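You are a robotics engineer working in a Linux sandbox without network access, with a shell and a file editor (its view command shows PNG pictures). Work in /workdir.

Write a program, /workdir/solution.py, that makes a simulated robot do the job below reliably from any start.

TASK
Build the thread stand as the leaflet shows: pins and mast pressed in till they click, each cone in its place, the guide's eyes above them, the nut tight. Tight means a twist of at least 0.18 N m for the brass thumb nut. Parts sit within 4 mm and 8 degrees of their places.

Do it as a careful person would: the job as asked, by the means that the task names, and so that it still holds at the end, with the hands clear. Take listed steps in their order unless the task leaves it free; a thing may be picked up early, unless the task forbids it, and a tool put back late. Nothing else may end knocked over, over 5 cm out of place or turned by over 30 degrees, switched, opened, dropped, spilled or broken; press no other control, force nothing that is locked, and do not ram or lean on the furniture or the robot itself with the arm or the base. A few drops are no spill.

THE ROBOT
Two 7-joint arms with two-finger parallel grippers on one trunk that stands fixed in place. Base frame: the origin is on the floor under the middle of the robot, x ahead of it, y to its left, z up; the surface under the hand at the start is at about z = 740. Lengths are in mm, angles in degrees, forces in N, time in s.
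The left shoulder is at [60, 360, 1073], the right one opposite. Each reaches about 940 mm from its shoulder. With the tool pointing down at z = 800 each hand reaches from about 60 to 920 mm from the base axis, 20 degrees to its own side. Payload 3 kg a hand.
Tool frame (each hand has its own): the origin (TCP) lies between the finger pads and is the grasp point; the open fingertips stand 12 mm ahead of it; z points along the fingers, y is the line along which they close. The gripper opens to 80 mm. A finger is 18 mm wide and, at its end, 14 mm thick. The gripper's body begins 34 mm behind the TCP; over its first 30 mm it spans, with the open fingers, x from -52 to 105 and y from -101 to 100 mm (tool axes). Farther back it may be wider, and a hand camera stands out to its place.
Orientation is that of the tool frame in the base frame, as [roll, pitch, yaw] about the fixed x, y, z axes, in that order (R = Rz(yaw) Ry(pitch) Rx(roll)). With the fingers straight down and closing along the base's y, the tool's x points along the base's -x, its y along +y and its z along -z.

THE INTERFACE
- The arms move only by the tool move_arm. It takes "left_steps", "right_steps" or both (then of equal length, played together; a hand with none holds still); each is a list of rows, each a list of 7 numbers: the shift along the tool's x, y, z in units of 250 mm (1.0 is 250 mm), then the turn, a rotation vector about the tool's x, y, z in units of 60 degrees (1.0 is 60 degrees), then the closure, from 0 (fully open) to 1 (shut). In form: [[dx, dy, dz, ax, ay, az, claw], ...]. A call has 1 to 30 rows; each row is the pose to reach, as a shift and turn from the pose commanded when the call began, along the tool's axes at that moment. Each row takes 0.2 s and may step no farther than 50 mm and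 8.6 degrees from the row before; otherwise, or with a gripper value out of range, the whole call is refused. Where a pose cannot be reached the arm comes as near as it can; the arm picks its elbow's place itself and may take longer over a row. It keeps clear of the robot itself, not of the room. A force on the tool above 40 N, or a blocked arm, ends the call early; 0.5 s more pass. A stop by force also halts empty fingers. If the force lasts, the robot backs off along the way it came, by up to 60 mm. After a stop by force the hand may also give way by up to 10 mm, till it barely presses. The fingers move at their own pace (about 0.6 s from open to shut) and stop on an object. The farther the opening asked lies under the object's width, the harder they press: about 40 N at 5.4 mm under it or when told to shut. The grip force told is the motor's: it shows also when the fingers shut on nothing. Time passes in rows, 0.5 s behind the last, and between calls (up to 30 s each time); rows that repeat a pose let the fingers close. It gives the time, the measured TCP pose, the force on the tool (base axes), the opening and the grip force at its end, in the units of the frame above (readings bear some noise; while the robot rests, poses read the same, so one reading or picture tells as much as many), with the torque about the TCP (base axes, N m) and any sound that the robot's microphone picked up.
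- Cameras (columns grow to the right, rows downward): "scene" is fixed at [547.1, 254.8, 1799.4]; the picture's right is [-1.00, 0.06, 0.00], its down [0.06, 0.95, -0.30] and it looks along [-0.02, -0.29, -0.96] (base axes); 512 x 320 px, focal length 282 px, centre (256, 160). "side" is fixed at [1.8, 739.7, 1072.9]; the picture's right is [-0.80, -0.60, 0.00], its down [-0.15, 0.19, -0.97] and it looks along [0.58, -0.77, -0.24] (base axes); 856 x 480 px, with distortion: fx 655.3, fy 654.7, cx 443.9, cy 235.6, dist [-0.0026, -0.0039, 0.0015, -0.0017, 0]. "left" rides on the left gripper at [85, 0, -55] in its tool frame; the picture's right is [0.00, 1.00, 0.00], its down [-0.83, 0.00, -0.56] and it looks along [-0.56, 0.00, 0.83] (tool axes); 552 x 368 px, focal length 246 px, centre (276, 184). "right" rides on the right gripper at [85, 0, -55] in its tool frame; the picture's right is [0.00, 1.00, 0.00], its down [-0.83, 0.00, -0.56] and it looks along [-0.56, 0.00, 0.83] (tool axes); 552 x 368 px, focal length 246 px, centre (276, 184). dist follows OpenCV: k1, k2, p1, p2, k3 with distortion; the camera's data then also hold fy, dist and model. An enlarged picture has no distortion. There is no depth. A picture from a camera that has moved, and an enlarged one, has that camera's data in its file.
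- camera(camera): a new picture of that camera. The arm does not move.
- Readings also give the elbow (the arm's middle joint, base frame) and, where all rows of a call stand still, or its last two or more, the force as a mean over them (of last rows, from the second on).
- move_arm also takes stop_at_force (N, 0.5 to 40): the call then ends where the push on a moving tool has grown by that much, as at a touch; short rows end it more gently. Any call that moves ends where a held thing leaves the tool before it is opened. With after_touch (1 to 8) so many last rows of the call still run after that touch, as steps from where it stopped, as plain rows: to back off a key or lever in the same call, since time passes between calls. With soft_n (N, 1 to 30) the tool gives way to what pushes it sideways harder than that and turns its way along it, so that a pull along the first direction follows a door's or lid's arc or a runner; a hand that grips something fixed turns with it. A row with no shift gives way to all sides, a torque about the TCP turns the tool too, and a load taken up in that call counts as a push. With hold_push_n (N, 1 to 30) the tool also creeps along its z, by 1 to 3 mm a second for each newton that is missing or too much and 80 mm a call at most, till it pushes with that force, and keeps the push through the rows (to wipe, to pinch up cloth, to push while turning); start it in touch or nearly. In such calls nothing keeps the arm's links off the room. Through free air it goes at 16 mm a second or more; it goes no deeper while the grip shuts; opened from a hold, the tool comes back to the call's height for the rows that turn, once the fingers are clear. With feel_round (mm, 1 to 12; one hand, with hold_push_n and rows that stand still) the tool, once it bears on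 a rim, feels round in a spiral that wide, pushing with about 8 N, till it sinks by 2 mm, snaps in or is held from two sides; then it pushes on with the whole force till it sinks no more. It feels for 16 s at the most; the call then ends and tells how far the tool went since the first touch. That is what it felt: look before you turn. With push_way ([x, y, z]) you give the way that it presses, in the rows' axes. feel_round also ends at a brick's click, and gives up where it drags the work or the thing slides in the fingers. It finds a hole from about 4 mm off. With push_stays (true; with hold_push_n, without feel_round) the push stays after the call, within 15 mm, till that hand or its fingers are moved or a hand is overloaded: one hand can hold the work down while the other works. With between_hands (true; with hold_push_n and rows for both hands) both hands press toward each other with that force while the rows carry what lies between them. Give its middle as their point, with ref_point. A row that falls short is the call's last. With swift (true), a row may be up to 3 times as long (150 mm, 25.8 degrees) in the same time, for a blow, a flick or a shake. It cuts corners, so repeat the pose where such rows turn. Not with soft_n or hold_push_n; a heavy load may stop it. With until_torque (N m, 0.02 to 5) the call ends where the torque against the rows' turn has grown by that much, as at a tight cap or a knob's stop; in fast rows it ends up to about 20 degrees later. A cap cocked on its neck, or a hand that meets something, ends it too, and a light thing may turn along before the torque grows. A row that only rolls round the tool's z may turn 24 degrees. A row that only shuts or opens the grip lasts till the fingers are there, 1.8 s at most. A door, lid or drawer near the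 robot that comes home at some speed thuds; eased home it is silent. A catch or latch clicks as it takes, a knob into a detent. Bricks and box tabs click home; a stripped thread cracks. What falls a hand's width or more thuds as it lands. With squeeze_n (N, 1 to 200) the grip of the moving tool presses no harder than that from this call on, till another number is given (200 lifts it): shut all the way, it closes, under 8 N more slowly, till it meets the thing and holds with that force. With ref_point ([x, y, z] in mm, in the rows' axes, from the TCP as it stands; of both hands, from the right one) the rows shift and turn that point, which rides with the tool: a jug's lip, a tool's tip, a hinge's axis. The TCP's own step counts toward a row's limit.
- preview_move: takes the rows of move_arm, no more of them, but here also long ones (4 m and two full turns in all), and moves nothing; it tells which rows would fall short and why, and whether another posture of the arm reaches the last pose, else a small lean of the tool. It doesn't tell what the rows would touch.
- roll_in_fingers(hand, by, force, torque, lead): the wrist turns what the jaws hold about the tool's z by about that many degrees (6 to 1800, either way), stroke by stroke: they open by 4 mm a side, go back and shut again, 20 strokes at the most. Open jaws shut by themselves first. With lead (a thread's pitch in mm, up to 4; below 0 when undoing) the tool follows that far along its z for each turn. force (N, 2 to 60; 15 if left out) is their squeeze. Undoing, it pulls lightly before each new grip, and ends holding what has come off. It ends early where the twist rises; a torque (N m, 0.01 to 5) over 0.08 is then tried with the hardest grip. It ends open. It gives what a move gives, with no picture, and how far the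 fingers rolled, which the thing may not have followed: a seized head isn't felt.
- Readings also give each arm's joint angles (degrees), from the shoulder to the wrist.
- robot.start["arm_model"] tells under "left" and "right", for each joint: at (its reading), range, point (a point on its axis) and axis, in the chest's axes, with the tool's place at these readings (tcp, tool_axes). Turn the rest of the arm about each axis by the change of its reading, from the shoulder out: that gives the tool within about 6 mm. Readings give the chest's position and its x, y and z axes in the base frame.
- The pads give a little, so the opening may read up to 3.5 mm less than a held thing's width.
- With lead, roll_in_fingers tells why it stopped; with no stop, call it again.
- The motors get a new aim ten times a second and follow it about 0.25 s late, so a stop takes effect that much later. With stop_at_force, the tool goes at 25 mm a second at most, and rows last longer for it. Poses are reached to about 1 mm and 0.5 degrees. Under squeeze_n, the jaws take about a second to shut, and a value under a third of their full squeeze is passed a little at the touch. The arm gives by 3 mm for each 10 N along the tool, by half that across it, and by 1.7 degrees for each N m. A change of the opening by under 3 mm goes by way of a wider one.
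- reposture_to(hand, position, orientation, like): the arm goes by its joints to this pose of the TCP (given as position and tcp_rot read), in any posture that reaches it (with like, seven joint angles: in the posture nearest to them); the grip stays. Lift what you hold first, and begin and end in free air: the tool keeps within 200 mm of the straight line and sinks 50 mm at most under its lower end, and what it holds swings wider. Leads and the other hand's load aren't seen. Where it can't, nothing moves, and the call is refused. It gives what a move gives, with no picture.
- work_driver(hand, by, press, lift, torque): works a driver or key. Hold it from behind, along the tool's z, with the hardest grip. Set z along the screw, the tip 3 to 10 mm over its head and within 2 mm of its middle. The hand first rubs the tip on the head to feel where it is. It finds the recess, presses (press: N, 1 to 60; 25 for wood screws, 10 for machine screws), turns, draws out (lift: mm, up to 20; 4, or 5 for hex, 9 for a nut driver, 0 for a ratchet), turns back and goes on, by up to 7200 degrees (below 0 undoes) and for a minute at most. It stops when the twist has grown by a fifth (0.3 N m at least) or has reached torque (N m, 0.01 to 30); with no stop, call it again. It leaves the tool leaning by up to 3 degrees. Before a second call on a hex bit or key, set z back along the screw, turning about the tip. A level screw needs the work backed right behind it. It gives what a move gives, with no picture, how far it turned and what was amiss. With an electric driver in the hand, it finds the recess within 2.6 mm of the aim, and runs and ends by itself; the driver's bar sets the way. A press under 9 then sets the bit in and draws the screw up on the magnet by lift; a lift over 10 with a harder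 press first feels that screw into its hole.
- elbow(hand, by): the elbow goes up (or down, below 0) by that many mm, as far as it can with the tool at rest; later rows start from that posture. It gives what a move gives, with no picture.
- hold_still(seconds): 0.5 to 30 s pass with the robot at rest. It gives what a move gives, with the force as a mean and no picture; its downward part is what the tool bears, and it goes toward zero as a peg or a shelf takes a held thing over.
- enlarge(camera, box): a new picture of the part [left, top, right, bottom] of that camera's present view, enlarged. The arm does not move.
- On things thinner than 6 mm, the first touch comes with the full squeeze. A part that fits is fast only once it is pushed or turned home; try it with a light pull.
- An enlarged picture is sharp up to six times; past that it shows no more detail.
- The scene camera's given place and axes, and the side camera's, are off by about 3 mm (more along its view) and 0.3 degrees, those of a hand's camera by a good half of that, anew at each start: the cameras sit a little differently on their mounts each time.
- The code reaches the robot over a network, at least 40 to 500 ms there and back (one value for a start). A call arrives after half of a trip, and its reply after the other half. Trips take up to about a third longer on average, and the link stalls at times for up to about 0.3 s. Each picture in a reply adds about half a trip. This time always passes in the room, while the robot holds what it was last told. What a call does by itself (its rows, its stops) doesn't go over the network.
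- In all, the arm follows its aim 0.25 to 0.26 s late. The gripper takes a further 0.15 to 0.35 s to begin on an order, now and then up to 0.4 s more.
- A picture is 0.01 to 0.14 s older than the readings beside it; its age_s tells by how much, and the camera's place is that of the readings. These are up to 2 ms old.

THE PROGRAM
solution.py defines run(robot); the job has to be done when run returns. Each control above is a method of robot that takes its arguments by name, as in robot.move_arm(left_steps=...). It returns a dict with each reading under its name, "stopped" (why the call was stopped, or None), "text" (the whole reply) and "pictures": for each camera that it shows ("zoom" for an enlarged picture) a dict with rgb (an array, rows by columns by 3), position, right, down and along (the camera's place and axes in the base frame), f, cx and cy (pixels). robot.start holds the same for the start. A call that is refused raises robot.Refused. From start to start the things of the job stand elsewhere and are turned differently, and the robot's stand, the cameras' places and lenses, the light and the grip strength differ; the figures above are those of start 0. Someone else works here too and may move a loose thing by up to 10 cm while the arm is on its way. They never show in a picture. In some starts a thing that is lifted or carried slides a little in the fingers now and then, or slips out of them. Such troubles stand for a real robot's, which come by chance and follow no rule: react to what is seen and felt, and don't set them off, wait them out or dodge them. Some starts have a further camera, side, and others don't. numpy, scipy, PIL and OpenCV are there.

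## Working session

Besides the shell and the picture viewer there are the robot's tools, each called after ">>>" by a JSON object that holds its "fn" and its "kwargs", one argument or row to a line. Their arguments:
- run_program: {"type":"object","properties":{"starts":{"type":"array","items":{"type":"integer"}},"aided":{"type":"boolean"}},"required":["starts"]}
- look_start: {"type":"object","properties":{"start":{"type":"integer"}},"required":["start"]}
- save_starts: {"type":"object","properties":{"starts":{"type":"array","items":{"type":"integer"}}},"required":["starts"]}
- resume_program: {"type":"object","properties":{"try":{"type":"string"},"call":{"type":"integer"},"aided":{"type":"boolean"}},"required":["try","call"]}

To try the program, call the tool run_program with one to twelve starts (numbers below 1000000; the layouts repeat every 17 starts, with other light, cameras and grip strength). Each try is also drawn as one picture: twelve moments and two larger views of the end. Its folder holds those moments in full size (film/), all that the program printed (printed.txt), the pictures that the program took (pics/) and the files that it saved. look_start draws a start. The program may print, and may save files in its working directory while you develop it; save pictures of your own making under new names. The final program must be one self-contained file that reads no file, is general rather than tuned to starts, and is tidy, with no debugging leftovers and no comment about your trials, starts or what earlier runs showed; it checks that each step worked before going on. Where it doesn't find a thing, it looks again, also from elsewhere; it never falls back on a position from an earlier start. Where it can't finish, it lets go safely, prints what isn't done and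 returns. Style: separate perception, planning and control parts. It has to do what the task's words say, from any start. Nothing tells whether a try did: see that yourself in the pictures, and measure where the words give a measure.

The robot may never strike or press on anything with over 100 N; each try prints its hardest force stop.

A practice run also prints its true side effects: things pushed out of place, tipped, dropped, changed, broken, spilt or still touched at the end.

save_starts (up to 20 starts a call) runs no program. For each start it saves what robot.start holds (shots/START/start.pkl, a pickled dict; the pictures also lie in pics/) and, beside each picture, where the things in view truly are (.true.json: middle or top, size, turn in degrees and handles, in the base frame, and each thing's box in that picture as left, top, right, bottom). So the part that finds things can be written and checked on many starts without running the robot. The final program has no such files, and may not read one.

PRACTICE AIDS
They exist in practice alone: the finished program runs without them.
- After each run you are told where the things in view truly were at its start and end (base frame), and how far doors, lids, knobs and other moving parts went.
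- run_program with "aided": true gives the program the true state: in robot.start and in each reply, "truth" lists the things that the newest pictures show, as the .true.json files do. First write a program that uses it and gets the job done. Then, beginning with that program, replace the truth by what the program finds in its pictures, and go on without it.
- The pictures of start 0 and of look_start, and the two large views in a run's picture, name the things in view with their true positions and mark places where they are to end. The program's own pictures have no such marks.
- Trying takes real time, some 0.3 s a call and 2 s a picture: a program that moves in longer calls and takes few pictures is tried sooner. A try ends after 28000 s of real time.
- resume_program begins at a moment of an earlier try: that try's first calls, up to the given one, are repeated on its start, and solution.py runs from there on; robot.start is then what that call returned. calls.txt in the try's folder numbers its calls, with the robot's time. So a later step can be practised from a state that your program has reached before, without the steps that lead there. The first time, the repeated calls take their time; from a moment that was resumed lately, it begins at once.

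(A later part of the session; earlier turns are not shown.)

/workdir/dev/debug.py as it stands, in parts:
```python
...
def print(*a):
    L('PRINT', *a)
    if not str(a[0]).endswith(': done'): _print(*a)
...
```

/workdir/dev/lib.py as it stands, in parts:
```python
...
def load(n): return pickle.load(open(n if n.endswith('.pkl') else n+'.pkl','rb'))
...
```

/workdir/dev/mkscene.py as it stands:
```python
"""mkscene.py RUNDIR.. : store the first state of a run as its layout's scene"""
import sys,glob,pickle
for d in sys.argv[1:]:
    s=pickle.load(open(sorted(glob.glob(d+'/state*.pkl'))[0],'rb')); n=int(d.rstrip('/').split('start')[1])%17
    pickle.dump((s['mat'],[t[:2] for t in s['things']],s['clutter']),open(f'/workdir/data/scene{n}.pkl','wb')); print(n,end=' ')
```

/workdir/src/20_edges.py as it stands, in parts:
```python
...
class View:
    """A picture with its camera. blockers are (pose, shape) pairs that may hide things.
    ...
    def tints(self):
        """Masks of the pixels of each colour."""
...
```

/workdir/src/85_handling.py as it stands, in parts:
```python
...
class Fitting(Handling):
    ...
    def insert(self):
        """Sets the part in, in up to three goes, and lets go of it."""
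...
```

```bash
cd /workdir && grep -a -B9 -A6 "PRINT reposture" runs/033_start47/log.txt | cut -c1-175 | head -60; grep -a -B8 -A8 "no free way" runs/033_start43/log.txt | cut -c1-175; grep -a "refused" runs/033_start47/calls.txt | head -3 | cut -c1-400
```

```text
  c175 t346 l move 14  [553.7, 345.9, 799.6] F [-0.5, -0.8, -0.1] op 54.3 g34 ey 382  
  c177 t349 r move 4  [372.0, -358.2, 1089.6] F [0.1, 0.2, -0.4] op 80.0 g0 ey -298  
  c178 t350 r repo 0  [370.4, -321.7, 1074.5] F [0.5, 1.0, 0.0] op 80.0 g0 ey -279  
  c179 t351 r repo 0  [364.5, -246.4, 1043.9] F [-1.0, -1.4, 0.2] op 80.0 g0 ey -277  
  c180 t353 r repo 0  [359.4, -172.3, 1014.5] F [0.0, 0.2, 0.1] op 80.0 g0 ey -276  
  c181 t354 r repo 0  [353.7, -97.3, 984.3] F [0.0, -0.2, 0.1] op 80.0 g0 ey -249  
  c182 t356 r repo 0  [351.7, -60.5, 970.0] F [0.2, 0.1, -0.3] op 80.0 g0 ey -224  
  c183 t357 r repo 0  [348.6, -22.7, 954.9] F [-0.8, -0.8, 0.0] op 80.0 g0 ey -199  
  c184 t358 r repo 0  [346.3, 14.6, 939.5] F [-0.1, 0.4, -0.6] op 80.0 g0 ey -172  
PRINT reposture_to was refused: it found no way there; nothing moved; trying again
  c185 t360 l move 5 {'stop_at_force': 15} [555.1, 346.3, 838.8] F [0.6, -0.2, -0.7] op 54.3 g35 ey 382  
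  c186 t364 l move 13  [717.8, 61.2, 815.2] F [0.1, 0.5, 0.2] op 54.3 g34 ey 273  
  c187 t365 l move 2 {'stop_at_force': 8} [718.0, 60.3, 797.7] F [0.1, 0.2, -0.5] op 54.3 g34 ey 270  
  c188 t366 l move 2  [719.7, 59.3, 793.2] F [0.4, -0.4, 0.0] op 54.3 g34 ey 268  
  c189 t368 l move 2  [718.2, 60.3, 794.1] F [-0.2, 0.5, 0.0] op 54.3 g34 ey 272  
  c190 t369 l move 2  [718.2, 60.3, 793.9] F [-0.5, 0.6, 0.5] op 54.3 g34 ey 272  
--
  c210 t412 l move 6 {'stop_at_force': 6.0} [716.7, 58.8, 762.2] F [0.1, 0.6, -0.7] op 70.5 g0 ey 250  
  c211 t413 l move 2  [718.5, 61.5, 761.1] F [0.0, 0.3, 0.2] op 70.5 g0 ey 253  
  c212 t414 l move 2  [718.1, 60.5, 760.2] F [0.2, -0.5, 0.4] op 70.5 g0 ey 250  
  c213 t416 l move 1  [718.1, 60.6, 760.0] F [0.3, 0.5, 0.1] op 54.5 g34 ey 250  
  c214 t417 l move 3 {'stop_at_force': 12} [718.2, 60.9, 775.1] F [0.1, 0.6, -0.1] op 54.5 g34 ey 254  
  c215 t418 l move 3  [719.0, 61.3, 815.4] F [-0.3, 0.3, 0.4] op 54.5 g34 ey 257  
  c216 t424 l move 24  [584.6, 236.7, 880.1] F [-0.4, -0.3, 0.6] op 54.5 g34 ey 326  
  c217 t428 l move 14  [502.0, 294.0, 799.6] F [-0.2, 0.4, -0.4] op 54.5 g34 ey 331  
  c219 t431 r move 7  [355.1, 168.0, 854.4] F [0.6, -0.2, -0.6] op 80.0 g0 ey -94  
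PRINT reposture_to was refused: it found no way there; nothing moved; trying again
  c220 t433 l move 5 {'stop_at_force': 15} [499.6, 294.3, 840.5] F [-1.0, 0.2, 0.7] op 54.5 g33 ey 337  
  c221 t435 r repo 0  [355.8, 127.7, 896.7] F [0.0, -0.6, 0.6] op 80.0 g0 ey -115  
  c222 t437 r move 6  [366.1, -72.7, 978.8] F [0.0, 0.4, 1.1] op 80.0 g0 ey -178  
  c223 t438 r repo 0  [367.1, -111.9, 992.8] F [0.3, 0.7, -0.7] op 80.0 g0 ey -237  
  c224 t439 r move 3  [368.3, -195.5, 1026.3] F [1.1, -0.2, -0.3] op 80.0 g0 ey -232  
  c225 t441 r repo 0  [371.5, -233.0, 1041.0] F [-0.8, -0.2, -0.6] op 80.0 g0 ey -270  
  c274 t568 r move 9 {'stop_at_force': 6} [601.5, -0.1, 839.0] F [-0.2, -0.6, -1.2] op 25.3 g26 ey -251  
  c275 t569 r move 1  [601.4, -0.1, 839.2] F [-0.1, -0.1, -0.5] op 38.4 g0 ey -250  
  c276 t572 r move 7 {'stop_at_force': 12} [600.6, -0.3, 903.0] F [0.6, -0.1, 0.3] op 38.4 g0 ey -261  
f035 seat insert r 0.54 seen 0.84 at [6.0109e+02 3.0000e-02 7.8717e+02] d [-0.17  0.16  0.73] [-0.5  0.2 -0.1] sd [0.9 1.1 1.1] tilt 0.4 ERR [0.1 0.2 0.2] tilt 0
PRINT middle insert: done
STEP right insert call 278 cpu 171
PLAN insert [ 362. -276.  763.] seat right cost 1.54 pitch 0 h 30 op 42 slide 24 out [0. 0. 0.] pick y -116 place z [ 0.  0. -1.] 5s
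  c279 t586 l move 20  [378.8, 540.9, 1119.7] F [-0.3, -0.3, -0.5] op 67.4 g0 ey 340  
PRINT the right hand finds no free way; trying again
STEP right insert call 279 cpu 181
PLAN insert [ 362. -276.  763.] seat left cost 1.82 pitch 35 h 33 op 41 slide 0 out [0. 0. 0.] pick y -116 place z [ 0.56  0.15 -0.82] 6s
  c280 t599 r move 16  [381.7, -499.5, 1122.0] F [0.0, -0.2, -0.4] op 41.4 g0 ey -348  
  c281 t602 l move 9  [374.7, 386.8, 1074.1] F [-0.8, 0.1, 0.3] op 41.3 g0 ey 340  
  c282 t604 l repo 0  [374.0, 364.3, 1067.8] F [0.2, 0.2, 0.2] op 41.3 g0 ey 374  
  c283 t607 l move 14  [368.2, 187.0, 1015.8] F [-0.4, 0.1, -1.1] op 41.3 g0 ey 354  
  c284 t608 l repo 0  [367.9, 165.8, 1008.9] F [0.3, 0.1, -0.4] op 41.3 g0 ey 366  
  c285 t614 l move 24  [358.4, -98.3, 931.6] F [-0.3, -0.5, -0.4] op 41.3 g0 ey 228  
```

```bash
cd /workdir && cat src/50_arm.py; sed -n '1,/^def station/p' src/55_room.py
```

```text
# ======================================================================================
# Planning: what the arms reach
# ======================================================================================

FULL_OPENING = 80.0
DOWN = np.diag([-1.0, 1.0, -1.0, 1.0])      # fingers down, camera toward the robot


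class Arm:
    """The joints of one arm. All methods work on many postures at once."""

    def __init__(self, model, chest):
        self.rest = np.array(model["at"], float)
        self.low, self.high = np.array(model["range"], float).T
        self.points = apply(chest, model["point"])
        self.axes = unit(model["axis"]) @ chest[:3, :3].T
        self.tool = chest @ pose(np.array(model["tool_axes"]).T, model["tcp"])
        self.roll_sign = float(np.sign(self.axes[6] @ self.tool[:3, 2]))
        self.forearm_sign = float(np.sign(self.axes[4] @ (self.points[3] - self.points[5])))
        self.inward_sign = -float(np.sign(self.axes[5, 1] * self.points[0, 1]))
        self.elbow_limit = -np.inf      # the least y that the elbow should have
        self.skews = [np.cross(np.eye(3), axis) for axis in self.axes]

    def forward(self, q):
        """Tool poses, joint axes and joint places."""
        R, t = np.tile(np.eye(3), (len(q), 1, 1)), np.zeros((len(q), 3))
        axes, points = [], []
        for axis, point, K, angle in zip(self.axes, self.points, self.skews, np.radians(q - self.rest).T):
            axes.append(R @ axis)
            points.append(R @ point + t)
            R = R @ (np.eye(3) + np.sin(angle)[:, None, None] * K + (1 - np.cos(angle))[:, None, None] * (K @ K))
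            t = points[-1] - R @ point
        T = np.tile(np.eye(4), (len(q), 1, 1))
        T[:, :3, :3], T[:, :3, 3] = R, t
        return T @ self.tool, np.stack(axes, 1), np.stack(points, 1)

    @staticmethod
    def _jacobian(T, axes, points):
        return np.concatenate([np.cross(axes, T[:, None, :3, 3] - points) / 300, axes], 2).transpose(0, 2, 1)

    def _wish(self, q, axes, points):
        """A change of the joints toward the rest, off their limits, and of the elbow away from the wall."""
        crowding = np.maximum(self.low + 25 - q, 0) - np.maximum(q - self.high + 25, 0)
        inward = np.cross(axes, points[:, 3:4] - points)[..., 1] * (np.arange(7) < 3)
        too_far = np.maximum(self.elbow_limit - points[:, 3, 1:2], 0)
        return np.radians(0.25 * crowding + (self.rest - q) * [0.03, 0.03, 0.1, 0, 0.03, 0, 0]) + inward * too_far / 250 ** 2

    def approach(self, q, goals, rounds, steered=True):
        """Postures nearer to the goals. Unsteered, the joints turn as little as they can, as the robot's do."""
        for _ in range(rounds):
            T, axes, points = self.forward(q)
            J, wish = self._jacobian(T, axes, points), steered * self._wish(q, axes, points)[..., None]
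            miss = np.c_[(goals - T)[:, :3, 3] / 300, np.cross(T[:, :3, :3], goals[:, :3, :3], axis=1).sum(2) / 2]
            gain = np.linalg.solve(J @ J.transpose(0, 2, 1) + 1e-3 * np.eye(6), miss[..., None] - J @ wish)
            step = np.degrees(wish + J.transpose(0, 2, 1) @ gain)[..., 0]
            q = np.clip(q + step / np.maximum(np.abs(step).max(1, keepdims=True) / 25, 1), self.low, self.high)
        return q

    def solve(self, goals):
        """The postures that are reached by moving from the rest to the goals, and the strain of each."""
        goals = np.asarray(goals)
        lean, roll = lean_and_roll(self.tool, goals)
        both = np.concatenate([goals, goals])
        lean, roll = np.vstack([lean, lean]), np.r_[roll, roll - 360 * np.where(roll > 0, 1, -1)]
        q = np.tile(self.rest, (len(both), 1))
        for share in np.linspace(0.1, 1, 10):
            q = self.approach(q, part_way(self.tool, both, lean, roll, share), 2)
        q = self.approach(q, both, 6)
        strain = self.strain(q, both).reshape(2, -1)
        best, index = strain.argmin(0), np.arange(len(goals))
        return q.reshape(2, -1, 7)[best, index], strain[best, index]

    def follow(self, posture, poses, steered=True):
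        """The postures on the way from this one through the poses."""
        postures = [posture[None]]
        for T in poses:
            postures.append(self.approach(postures[-1], T[None], 3, steered))
        return np.vstack(postures[1:])

    def strain(self, q, goals):
        """0 for an easy posture, 1 at the verge of what is sensible, more beyond."""
        T, axes, points = self.forward(q)
        off = np.linalg.norm((T - goals)[:, :3, 3], axis=1) + 100 * np.abs((T - goals)[:, :3, :3]).max((1, 2))
        margin = np.minimum(q - self.low, self.high - q).min(1)
        agility = np.linalg.svd(self._jacobian(T, axes, points), compute_uv=False)[:, -1]
        return np.max([0 * off, (35 - margin) / 27, (0.35 - agility) / 0.2, np.where(off > 6, 2 + off / 100, 0)], 0)

    def elbows(self, q):
        return self.forward(q)[2][:, 3]

    def balls(self, q):
        """Middles and radii of balls that cover the wrist, the forearm, which bulges to its inner side, and the elbow."""
        _, axes, points = self.forward(q)
        back, aside, radii = np.array([(0, 0, 68), (0, 72, 64), (70, 76, 56), (140, 52, 60), (210, 12, 66), (285, 0, 68)], float).T
        forearm = points[:, 5:6] + self.forearm_sign * back[:, None] * axes[:, 4:5] + self.inward_sign * aside[:, None] * axes[:, 5:6]
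        elbow = points[:, 3:4] + np.array([[-52], [52]]) * axes[:, 3:4]
        return np.concatenate([forearm, elbow], 1), np.r_[radii, 68, 68]


def lean_and_roll(start, goals):
    """For each goal, the turn (base axes) that brings the tool's z there, and the roll round it that is left."""
    axis = np.cross(start[:3, 2], goals[:, :3, 2])
    lean = unit(axis) * np.degrees(np.arctan2(np.linalg.norm(axis, axis=1), goals[:, :3, 2] @ start[:3, 2]))[:, None]
    x = Rotation.from_rotvec(lean, degrees=True).apply(start[:3, 0])
    return lean, np.degrees(np.arctan2(-(x * goals[:, :3, 1]).sum(1), (x * goals[:, :3, 0]).sum(1)))


def part_way(start, goals, lean, roll, share):
    """The poses that share of the way from start to the goals, leaning and rolling as given."""
    share = np.reshape(share, (-1, 1))
    leaned = Rotation.from_rotvec(lean * share, degrees=True).as_matrix()
    rolled = Rotation.from_rotvec(roll[:, None] * share * Z, degrees=True).as_matrix()
    T = np.tile(np.eye(4), (len(leaned), 1, 1))
    T[:, :3, :3] = leaned @ start[:3, :3] @ rolled
    T[:, :3, 3] = start[:3, 3] + share * (goals[:, :3, 3] - start[:3, 3])
    return T


def line(start, goal, pace, roll_near=0.0):
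    """Poses on the straight way to the goal, at most pace mm and 7.5 degrees apart.

    The tool rolls that way round which comes nearest to roll_near.
    """
    lean, roll = lean_and_roll(start, goal[None])
    roll = roll_near + wrap(roll - roll_near)
    count = int(np.ceil(max(norm((goal - start)[:3, 3]) / pace, (norm(lean) + abs(roll[0])) / 7.5, 1)))
    return list(part_way(start, goal[None], lean, roll, np.arange(1, count + 1) / count))


# ======================================================================================
# Planning: keeping clear of things
# ======================================================================================

FAR = 40.0                      # clearances are not told apart beyond this
ZONE = np.array([560.0, 630.0])     # how far behind and beside the mat's middle the room is free


class Room:
    """What a hand has to keep clear of: points of things, the floor and the walls."""

    def __init__(self, floor, clouds):
        self.floor = floor
        self.points = np.vstack([np.full((1, 3), 1e5), *clouds]).astype(np.float32)
        self.tree, self.squares = cKDTree(self.points), (self.points ** 2).sum(1)

    @classmethod
    def of(cls, scene, but=(), more=()):
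        clouds = [apply(thing.T, thing.shape.points) for thing in scene.things if thing not in but]
        return cls(scene.floor, [scene.clutter, *clouds, *more])

    def to_things(self, shape, poses):
        """The least distance from the shape to any thing, for each pose."""
        low, high = shape.points.min(0) - FAR, shape.points.max(0) + FAR
        distances = np.full(len(poses), FAR)
        for i, T in enumerate(poses):
            middle = apply(T, shape.middle).astype(np.float32)
            near = self.points[self.squares - self.points @ (2 * middle) < (shape.radius + FAR) ** 2 - middle @ middle]
            near = (near - T[:3, 3]) @ T[:3, :3]
            x, y, z = ((near > low) & (near < high)).T
            near = near[x & y & z]
            if len(near):
                distances[i] = min(shape.distance(near).min(), FAR)
        return distances

    def to_floor(self, shape, poses):
        """The least height of the shape above the floor, or its distance to a wall, for each pose."""
        poses = np.asarray(poses)
        points = shape.corners @ poses[:, :3, :3].transpose(0, 2, 1) + poses[:, None, :3, 3]
        return np.minimum(points[..., 2] - self.floor.height(points, 2.0), self._to_walls(points)).min(1)

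    def _to_walls(self, points):
        x, y, _ = np.moveaxis(points - self.floor.mat[:3, 3], -1, 0)
        return np.minimum(ZONE[0] - x, ZONE[1] + y)

    def to_links(self, arm, postures):
        """The least distance from the forearm to any thing, for each posture."""
        middles, radii = arm.balls(postures)
        return (self.tree.query(middles, distance_upper_bound=150)[0] - radii).min(1)

    def to_arm(self, arm, postures):
        """The least distance from the forearm to any thing, the table or a wall, for each posture."""
        middles, radii = arm.balls(postures)
        bounds = np.minimum(self._to_walls(middles) + 10, middles[..., 2] - TABLE_HEIGHT) - radii
        return np.minimum(self.to_links(arm, postures), bounds.min(1))

    def to_hand(self, poses, opening):
        return np.minimum(self.to_things(PALM, poses) - 2, self.to_things(fingers(round(opening)), poses))

    def to_all(self, arm, posture, T):
        """The least distance of the open hand and its forearm to anything."""
        return min(self.to_hand([T], FULL_OPENING)[0], self.to_floor(PALM, [T])[0], self.to_floor(fingers(FULL_OPENING), [T])[0],
                   self.to_arm(arm, posture[None])[0] + 10)


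def arm_cloud(arm, posture, tool, opening):
    """Points on a hand and its forearm."""
    middles, radii = arm.balls(posture[None])
    ball = unit(Box((-1, 1), (-1, 1), (-1, 1)).surface(0.35))
    return np.vstack([apply(tool, PALM.points), apply(tool, fingers(round(opening)).points), *(m + r * ball for m, r in zip(middles[0], radii))])


def parking(side, floor):
    """Where the hand of that side (1 is left) waits, out of the other's way."""
    return shift(380, max(side * 540, floor.mat[1, 3] - ZONE[1] + 130), 1120) @ DOWN


@dataclass
class Load:
    thing: Thing
    held: np.ndarray        # its pose in the tool frame
    width: float


@dataclass
class Route:
    clearance: float = -np.inf      # the least on the way; less is entered for awkward postures
    poses: list = ()
    postures: np.ndarray = None


def route(arm, posture, start, goal, room, opening, load=None, margin=22.0, lowest=880.0):
    """A route up from the start, across at the lowest free height, and down to the goal; with the margin if any has that."""
    (final,), (least_strain,) = arm.solve([goal])

    def clearances(poses):
        shapes = [(PALM, poses), (fingers(round(opening)), poses)] + ([(load.thing.shape, [T @ load.held for T in poses])] if load else [])
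        return np.min([np.minimum(room.to_things(*s), room.to_floor(*s)) for s in shapes], 0)

    def crossings(a, b, first):
        """Poses from a to b, with rough postures where the arm is not just to follow them."""
        straight = line(a, b, 45, arm.roll_sign * (final[6] - posture[6]))
        yield straight, None
        last = arm.approach(final[None], b[None], 8)[0]
        steps = np.linspace(first, last, 2 + max(len(straight), int(np.abs(last - first).max() / 7.5)))[1:]
        by_joints = [*arm.forward(steps[:-1])[0], b]
        yield [pose(T[:3, :3], p) for T, p in zip(by_joints, np.linspace(a[:3, 3], b[:3, 3], len(steps) + 1)[1:])], steps
        yield by_joints, steps
        for x in (-110, -10):
            bow = np.sin(np.linspace(0, np.pi, len(straight) + 1)[1:]) * (room.floor.mat[0, 3] + x - (a[0, 3] + b[0, 3]) / 2)
            yield [shift(offset) @ T for offset, T in zip(bow, straight)], None

    def ease(poses, postures):
        """What is left of the margin for the arm's links and joints."""
        strains = arm.strain(postures, np.array(poses))
        if strains.max() >= 2 or np.abs(np.diff(postures, axis=0)).max() > 40:
            return -np.inf
        return min(room.to_arm(arm, postures).min() + 10, margin - 20 * (strains.max() - 1.3),
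                   margin - 40 * (strains[-1] - max(least_strain + 0.1, 0.95)), margin + 3 - np.abs(postures[-1] - final).max() / 15)

    allowed = np.minimum(clearances([start, goal]) - 3, margin)
    best = Route()
    for height in np.arange(max(min(start[2, 3], goal[2, 3]), lowest), 1290, 35):
        a, b = (at_height(T, max(height, T[2, 3])) for T in (start, goal))
        up, down = line(start, a, 40), line(b, goal, 40)
        shortfall = min((clearances(up) - allowed[0]).min(), (clearances(down) - allowed[1]).min(), 0)
        rising = arm.follow(posture, up)
        for across, rough in crossings(a, b, rising[-1]):
            clearance = min(clearances(across).min(), margin + shortfall)
            if clearance > best.clearance + 0.5:
                crossing = arm.follow(rising[-1], across) if rough is None else arm.approach(rough, np.array(across), 5)
                poses, postures = up + across + down, np.vstack([rising, crossing, arm.follow(crossing[-1], down)])
                new = [True] + [sum(gap(A, B)) > 0.01 for A, B in zip(poses, poses[1:])]
                found = Route(min(clearance, ease(poses, postures)), list(itertools.compress(poses, new)), postures[new])
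                best = max(best, found, key=lambda route: route.clearance)
            if best.clearance > margin - 1:
                return best
    return best


def looking_at(target, azimuth, slant, distance, off_axis=0.0):
    """The tool pose whose camera sees the target along that azimuth and slant from the vertical.

    The target shows by off_axis from the picture's middle toward the fingers.
    """
    T = turn(Z, azimuth) @ DOWN @ turn(Y, 34.2 - slant + off_axis)
    way = apply(turn(Z, azimuth), [np.sin(np.radians(slant)), 0, -np.cos(np.radians(slant))])
    T[:3, 3] = target - distance * way - T[:3, :3] @ CAMERA[:3, 3]
    return T


def station(arm, room, target, azimuth, slant, distance):
```

>>> {"fn": "save_starts", "kwargs": {
  "starts": [100,101,102,103,104,105,106,107,108,109,110,111,112,113,114,115,116,117,118,119]
}}

```text
shots/100: start.pkl, pics/000_scene.true.json, pics/000_right.true.json, pics/000_left.true.json, pics/000_side.true.json
shots/101: start.pkl, pics/000_scene.true.json, pics/000_right.true.json, pics/000_left.true.json, pics/000_side.true.json
shots/102: start.pkl, pics/000_scene.true.json, pics/000_right.true.json, pics/000_left.true.json, pics/000_side.true.json
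shots/103: start.pkl, pics/000_scene.true.json, pics/000_right.true.json, pics/000_left.true.json, pics/000_side.true.json
shots/104: start.pkl, pics/000_scene.true.json, pics/000_right.true.json, pics/000_left.true.json, pics/000_side.true.json
shots/105: start.pkl, pics/000_scene.true.json, pics/000_right.true.json, pics/000_left.true.json, pics/000_side.true.json
shots/106: start.pkl, pics/000_scene.true.json, pics/000_right.true.json, pics/000_left.true.json, pics/000_side.true.json
shots/107: start.pkl, pics/000_scene.true.json, pics/000_right.true.json, pics/000_left.true.json, pics/000_side.true.json
shots/108: start.pkl, pics/000_scene.true.json, pics/000_right.true.json, pics/000_left.true.json, pics/000_side.true.json
shots/109: start.pkl, pics/000_scene.true.json, pics/000_right.true.json, pics/000_left.true.json, pics/000_side.true.json
shots/110: start.pkl, pics/000_scene.true.json, pics/000_right.true.json, pics/000_left.true.json, pics/000_side.true.json
shots/111: start.pkl, pics/000_scene.true.json, pics/000_right.true.json, pics/000_left.true.json, pics/000_side.true.json
shots/112: start.pkl, pics/000_scene.true.json, pics/000_right.true.json, pics/000_left.true.json, pics/000_side.true.json
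shots/113: start.pkl, pics/000_scene.true.json, pics/000_right.true.json, pics/000_left.true.json, pics/000_side.true.json
shots/114: start.pkl, pics/000_scene.true.json, pics/000_right.true.json, pics/000_left.true.json, pics/000_side.true.json
shots/115: start.pkl, pics/000_scene.true.json, pics/000_right.true.json, pics/000_left.true.json, pics/000_side.true.json
shots/116: start.pkl, pics/000_scene.true.json, pics/000_right.true.json, pics/000_left.true.json, pics/000_side.true.json
shots/117: start.pkl, pics/000_scene.true.json, pics/000_right.true.json, pics/000_left.true.json, pics/000_side.true.json
shots/118: start.pkl, pics/000_scene.true.json, pics/000_right.true.json, pics/000_left.true.json, pics/000_side.true.json
shots/119: start.pkl, pics/000_scene.true.json, pics/000_right.true.json, pics/000_left.true.json, pics/000_side.true.json
```

```bash
cd /workdir && export OMP_NUM_THREADS=1 OPENBLAS_NUM_THREADS=1; cat > /tmp/lv.py <<'E'
import sys; sys.path.insert(0,'/workdir/dev')
from lib import *
out=[]
for s in sorted(int(os.path.basename(d)) for d in glob.glob('/workdir/shots/*') if os.path.basename(d).isdigit()):
    st=load(f'/workdir/shots/{s}/start'); r=[]
    for c in ('left','right','scene'):
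        v=View(st['pictures'][c]); g=np.median(v.rgb[v.tints['green']],0)+2; r.append(f'{g[1]:3.0f} {g[0]/g[1]:.2f} {g[2]/g[1]:.2f}')
    out.append(f'{s:3d} '+' | '.join(r))
for i in range(0,len(out),2): print('    '.join(out[i:i+2]))
E
python3 /tmp/lv.py
```

```text
  0 116 0.63 0.78 |  96 0.61 0.81 | 106 0.64 0.78      1 108 0.65 0.76 | 105 0.65 0.73 | 109 0.67 0.75
  2  78 0.63 0.79 |  89 0.64 0.79 | 101 0.65 0.78      3  97 0.61 0.77 |  84 0.64 0.74 |  93 0.65 0.77
  4  85 0.66 0.79 |  87 0.68 0.77 |  86 0.69 0.76      5 127 0.64 0.78 |  98 0.68 0.76 | 103 0.67 0.77
  6 117 0.65 0.74 | 106 0.68 0.73 | 107 0.67 0.75      7  97 0.65 0.79 | 107 0.66 0.79 | 124 0.65 0.78
  8  94 0.62 0.81 | 111 0.64 0.82 | 102 0.65 0.81      9 117 0.60 0.82 | 244 0.62 0.85 | 135 0.61 0.84
 10  94 0.63 0.80 |  90 0.61 0.79 | 126 0.62 0.79     11  84 0.64 0.81 |  95 0.63 0.80 |  98 0.62 0.84
 12  98 0.62 0.81 |  87 0.62 0.80 |  90 0.62 0.80     13  97 0.62 0.79 |  93 0.63 0.78 | 113 0.65 0.81
 14 113 0.62 0.81 |  98 0.61 0.81 |  94 0.65 0.79     15  89 0.66 0.78 |  97 0.63 0.79 |  85 0.64 0.79
 16 113 0.64 0.77 | 100 0.63 0.76 | 144 0.62 0.78     17 103 0.63 0.83 |  92 0.65 0.79 | 125 0.69 0.80
 18 103 0.63 0.82 |  95 0.60 0.84 |  98 0.62 0.83     19  89 0.70 0.74 | 137 0.62 0.78 | 134 0.69 0.75
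 20  88 0.66 0.81 |  85 0.64 0.79 |  92 0.63 0.79     21  83 0.64 0.80 |  88 0.64 0.78 |  97 0.65 0.79
 22  99 0.63 0.82 | 111 0.62 0.81 | 105 0.66 0.82     23 107 0.65 0.79 | 120 0.63 0.80 |  98 0.67 0.79
 24  72 0.62 0.74 | 104 0.62 0.77 |  84 0.65 0.76     25 113 0.60 0.82 |  92 0.62 0.80 |  81 0.60 0.80
 26 130 0.63 0.82 | 111 0.64 0.79 | 133 0.64 0.80     27 118 0.64 0.81 |  95 0.67 0.77 |  88 0.70 0.75
 28  87 0.63 0.79 |  88 0.67 0.77 |  82 0.65 0.80     29  84 0.67 0.76 |  83 0.75 0.70 |  77 0.66 0.75
 30  67 0.64 0.75 |  89 0.64 0.76 |  78 0.62 0.79     31 105 0.65 0.79 |  92 0.65 0.78 |  87 0.64 0.79
 32 113 0.65 0.83 | 101 0.61 0.84 | 112 0.60 0.86     33  76 0.66 0.79 |  87 0.64 0.80 |  81 0.62 0.83
 34  83 0.60 0.78 |  94 0.61 0.78 |  86 0.64 0.77     43 112 0.67 0.78 | 101 0.62 0.79 |  99 0.67 0.77
 60  90 0.62 0.76 |  97 0.68 0.73 |  98 0.70 0.71    100  99 0.67 0.77 |  79 0.61 0.80 |  57 0.60 0.77
101 116 0.63 0.79 | 107 0.64 0.78 | 114 0.66 0.79    102 112 0.61 0.82 | 126 0.62 0.81 | 106 0.58 0.83
103  99 0.66 0.74 | 102 0.64 0.73 |  90 0.67 0.71    104  96 0.65 0.77 | 121 0.64 0.78 | 107 0.65 0.77
105  94 0.64 0.81 |  95 0.66 0.78 |  89 0.63 0.78    106  94 0.62 0.80 |  94 0.60 0.83 |  91 0.64 0.79
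107  94 0.62 0.82 | 112 0.64 0.79 | 105 0.66 0.81    108 101 0.66 0.70 |  85 0.65 0.78 | 107 0.68 0.72
109  93 0.63 0.78 |  86 0.62 0.83 |  94 0.63 0.79    110 104 0.66 0.77 | 101 0.65 0.79 |  86 0.66 0.76
111 124 0.59 0.82 | 106 0.59 0.82 | 115 0.62 0.83    112  99 0.58 0.82 | 105 0.64 0.79 | 120 0.64 0.80
113 104 0.63 0.76 | 115 0.65 0.73 | 122 0.68 0.74    114  86 0.65 0.74 |  96 0.69 0.73 | 100 0.68 0.74
115  95 0.64 0.76 | 104 0.63 0.77 | 112 0.65 0.77    116 108 0.55 0.90 | 103 0.64 0.82 |  99 0.66 0.83
117  96 0.66 0.76 |  82 0.65 0.74 |  76 0.64 0.78    118  98 0.63 0.79 |  94 0.64 0.77 | 119 0.66 0.80
119 100 0.68 0.76 |  95 0.66 0.74 | 122 0.66 0.75
```

```bash
cd /workdir && grep -n "level\b" src/*.py dev/lib.py dev/debug.py dev/dry.py dev/t_scene.py dev/mkscene.py | grep -v "is_level\|level:" | cut -c1-170; cat dev/t_scene.py; cat dev/dry.py | head -70
```

```text
src/00_geometry.py:207:    """Points and directions of a level circle."""
src/00_geometry.py:221:    """Points and directions of a level rectangle, without its corners."""
src/15_parts.py:110:        """Whether the part at that pose stands or lies level."""
src/20_edges.py:24:        self.camera, self.level = calibration.frame @ self.told @ calibration.mount, calibration.level
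src/20_edges.py:39:                "grey": grey, "dark": grey & (g < 1.25 * self.level), "pale": grey & (g > 0.7 * self.level),
src/35_search.py:186:def refined(kind, T, floor, views, level, reach):
src/35_search.py:187:    """The fit that begins at T, of a part that is level or of one that may lean in any way."""
dev/lib.py:41:    v.camera,v.told,v.level=p['camera'],p['told'],p['level']
dev/debug.py:53:    return dict(png=cv2.imencode('.png', v.rgb)[1], camera=v.camera, told=v.told, f=v.f, centre=v.centre, level=v.level, doubt=v.doubt, blockers=[(T, _sha
exec(open('/workdir/dev/lib.py').read())
import resource
from types import SimpleNamespace as NS
cv2.setNumThreads(1)
def report(sc,truth):
    out=[]
    for name in STOCK:
        kind=KINDS[name]; tr=[o for o in truth if NAME.get(name,'#') in o['name']]; o_=[]
        for f in sc.all(name):
            c=f.middle; o=min(tr,key=lambda o:norm(c-o['centre'])) if tr else None
            if o is None: o_.append(f'{f.rating:.2f}'+(f' h{heading(f.T[:3,0]):.0f}' if name=='leaflet' else ''))
            else:
                e=norm(c-o['centre']); te=abs(angle_between(f.T[:3,2],Z)-o['tilt'])
                if kind.symmetry==360: te=abs(wrap(heading(f.T[:3,0])-o['yaw']))
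                if name=='mast' and f.T[1,2]>0: te=180
                o_.append(f'{f.rating:.2f}'+(f' E{e:.0f}' if e>2 else '')+(f' T{te:.0f}' if te>3 else ''))
        out.append(name[:4]+' '+','.join(o_)+(' MISSING' if len(sc.all(name))<STOCK[name] else ''))
    return ' | '.join(out)
if __name__=='__main__':
  for s in map(int,sys.argv[1:]):
    V,floor,truth,d=survey(s); sc=Scene(floor.mat); t0=time.time(); del d
    Finder.examine=lambda s,t:print('  examine',t.kind.name,round(t.rating,2),t.middle.round()) or any(norm(t.middle-o['centre'])<12 for o in truth); Finder(NS(scene=sc)).take_stock(V,fallen=False); t1=time.time(); m=resource.getrusage(0).ru_maxrss//1024
    sc.find_clutter(V)
    print(s,len(V),f'{t1-t0:.0f}+{time.time()-t1:.0f}s {m}/{resource.getrusage(0).ru_maxrss//1024}MB',report(sc,truth),len(sc.clutter),flush=True)
"""kinematic dry run: python3 dev/dry.py [-v] [-s] N.."""
exec(open('/workdir/dev/lib.py').read())
import builtins
VERB='-v' in sys.argv; SURVEY='-s' in sys.argv
class Fake:
    class Refused(Exception): pass
    def __init__(s,n):
        s.start=load(f'/workdir/shots/{n}/start'); st=s.start; ch=pose(np.array(st['chest axes']).T,st['chest position'])
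        s.arm={h:Arm(st['arm_model'][h],ch) for h in ('left','right')}; s.q={h:s.arm[h].rest.copy() for h in s.arm}; s.op={h:80. for h in s.arm}; s.t=0; s.calls=0; s.pics=0; s.worst=0; s.ey=999; s.rep=0
    def T(s,h): return s.arm[h].forward(s.q[h][None])[0][0]
    def reply(s,**k):
        s.calls+=1; r=dict(stopped=None,text='',time=s.t)
        for h in s.arm:
            T=s.T(h); r.update({h+'_position':T[:3,3],h+'_tcp_rot':Rotation.from_matrix(T[:3,:3]).as_euler('xyz',degrees=True),h+'_joint angles':s.q[h],h+'_opening':s.op[h],h+'_force':[0,0,0],h+'_moment':[0,0,0]})
        r.update(k); return r
    def move_arm(s,**k):
        for h in s.arm:
            rows=k.get(h+'_steps')
            if not rows: continue
            T0=s.T(h); P=[T0@pose(Rotation.from_rotvec(np.array(r[3:6])*60,degrees=True).as_matrix(),np.array(r[:3])*250) for r in rows]
            for A,B in zip([T0]+P,P):
                d,a=gap(A,B); assert d<50 and a<8.6 and len(P)<=30,(d,a,len(P))
            Q=s.arm[h].follow(s.q[h],P+P[-1:],False); s.q[h]=Q[-1]; s.ey=min(s.ey,s.arm[h].balls(Q)[0][...,1].min()-68-JOB.scene.floor.mat[1,3]+650); s.t+=.2*len(P)+1
            B,RR=s.arm[h].balls(Q); W=B[...,1]-RR-JOB.scene.floor.mat[1,3]+650
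            if W.min()<25:
                i,b=np.unravel_index(W.argmin(),W.shape); i=min(i,len(P)-1); f=sys._getframe(3)
                say(f'   wall {W.min():.0f} {h} ball {b} row {i}/{len(P)}',T0[:3,3].round(),P[i][:3,3].round(),P[-1][:3,3].round(),'q',Q[i].round(),f.f_code.co_name,f.f_back.f_code.co_name,f.f_back.f_back.f_back.f_code.co_name)
            st=s.arm[h].strain(Q[:-1],np.array(P)).max()
            if st>1.6:
                S=s.arm[h].strain(Q[:-1],np.array(P)); i=S.argmax(); f=sys._getframe(3)
                say(f'   strain {st:.1f} {h} row {i}/{len(P)} last {S[-1]:.1f}',P[i][:3,3].round(),'q',Q[i].round(),f.f_code.co_name,f.f_back.f_code.co_name,f.f_back.f_back.f_code.co_name)
            c=rows[-1][6]; s.op[h]=80*(1-c) if c<.99 else JOB.handling.plan.grasp.width
            if VERB: say(f'  c{s.calls}',h[0],len(P),P[-1][:3,3],'q',s.q[h].round(0))
        return s.reply(heard='snap',stopped='torque' if 'until_torque' in k else None)
    def enlarge(s,camera,box):
        s.t+=.5; s.pics+=1; C=s.T(camera)@CAMERA; k=552/(box[2]-box[0])
        return s.reply(pictures={'zoom':dict(rgb=np.zeros((368,552,3),np.uint8),position=C[:3,3],right=C[:3,0],down=C[:3,1],along=C[:3,2],f=246*k,cx=(276-box[0])*k,cy=(184-box[1])*k)})
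    def reposture_to(s,hand,like,position,orientation):
        A=s.arm[hand]; T0=s.T(hand); T=pose(Rotation.from_euler('xyz',orientation,degrees=True).as_matrix(),position); q=A.approach(np.array([like]),T[None],8,False)[0]
        e=gap(A.forward((q+s.q[hand])[None]/2)[0][0],between(T0,T,.5)); park=gap(T,T0)[0]<6 and abs(T[2,3]-1120)<2
        if not park: s.worst=max(s.worst,e[0])
        if e[0]>15: say('   hop stray',np.round(e),hand,T[:3,3].round(),s.q[hand].round(),q.round())
        s.q[hand]=q; s.rep+=1; s.t+=1.5; return s.reply()
    def roll_in_fingers(s,**k): return s.reply(stopped='the twist at the wrist rose to the torque asked for')
    def hold_still(s,**k): return s.reply()
def say(*a): builtins.print(*a,flush=True)
def print(*a):
    if not str(a[0]).endswith('done'): say('  PRINT',*a)
NOTE=[]
def measure(estimates,views,scene):
    who=sys._getframe(1).f_code.co_name[-4:-3]
    for e in estimates:
        E=[EdgeSearch(e.thing.shape,e.T,v.behind(scene.blockers(but=[e.thing])),2,e.T[:3,3]) for v in views]; c=apply(e.T,e.thing.shape.middle)
        sep=angle_between(views[0].eye-c,views[1].eye-c) if len(views)>1 else 0
        NOTE.append(f"{who}{'/'.join(str(x.count) for x in E)}"+(f'@{sep:.0f}' if who=='l' and e is estimates[0] else ''))
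        e.rating=.7; e.seen=.5
    return estimates
def _begin(self):
    mat,things,cl=load(f'/workdir/data/scene{N}'); crew=self.crew; crew.set_scene(mat)
    for hand in crew.hands: hand.move(at_height(hand.T,max(hand.T[2,3],1080)))
    for hand in crew.hands: crew.overview(hand)
    if SURVEY: self.take_stock=lambda *a,**k:None; self.search_everywhere(); raise SystemError
    crew.scene.things=[Thing(KINDS[n],T,1,n=='base') for n,T in things]; crew.scene.clutter=cl; crew.scene.move_base(crew.scene.base.T)
Finder.begin=_begin
_init=Job.__init__
def _i(self,r):
    global JOB; _init(self,r); JOB=self
Job.__init__=_i
_adv=Job.advance
def _a(self,step,failed):
```

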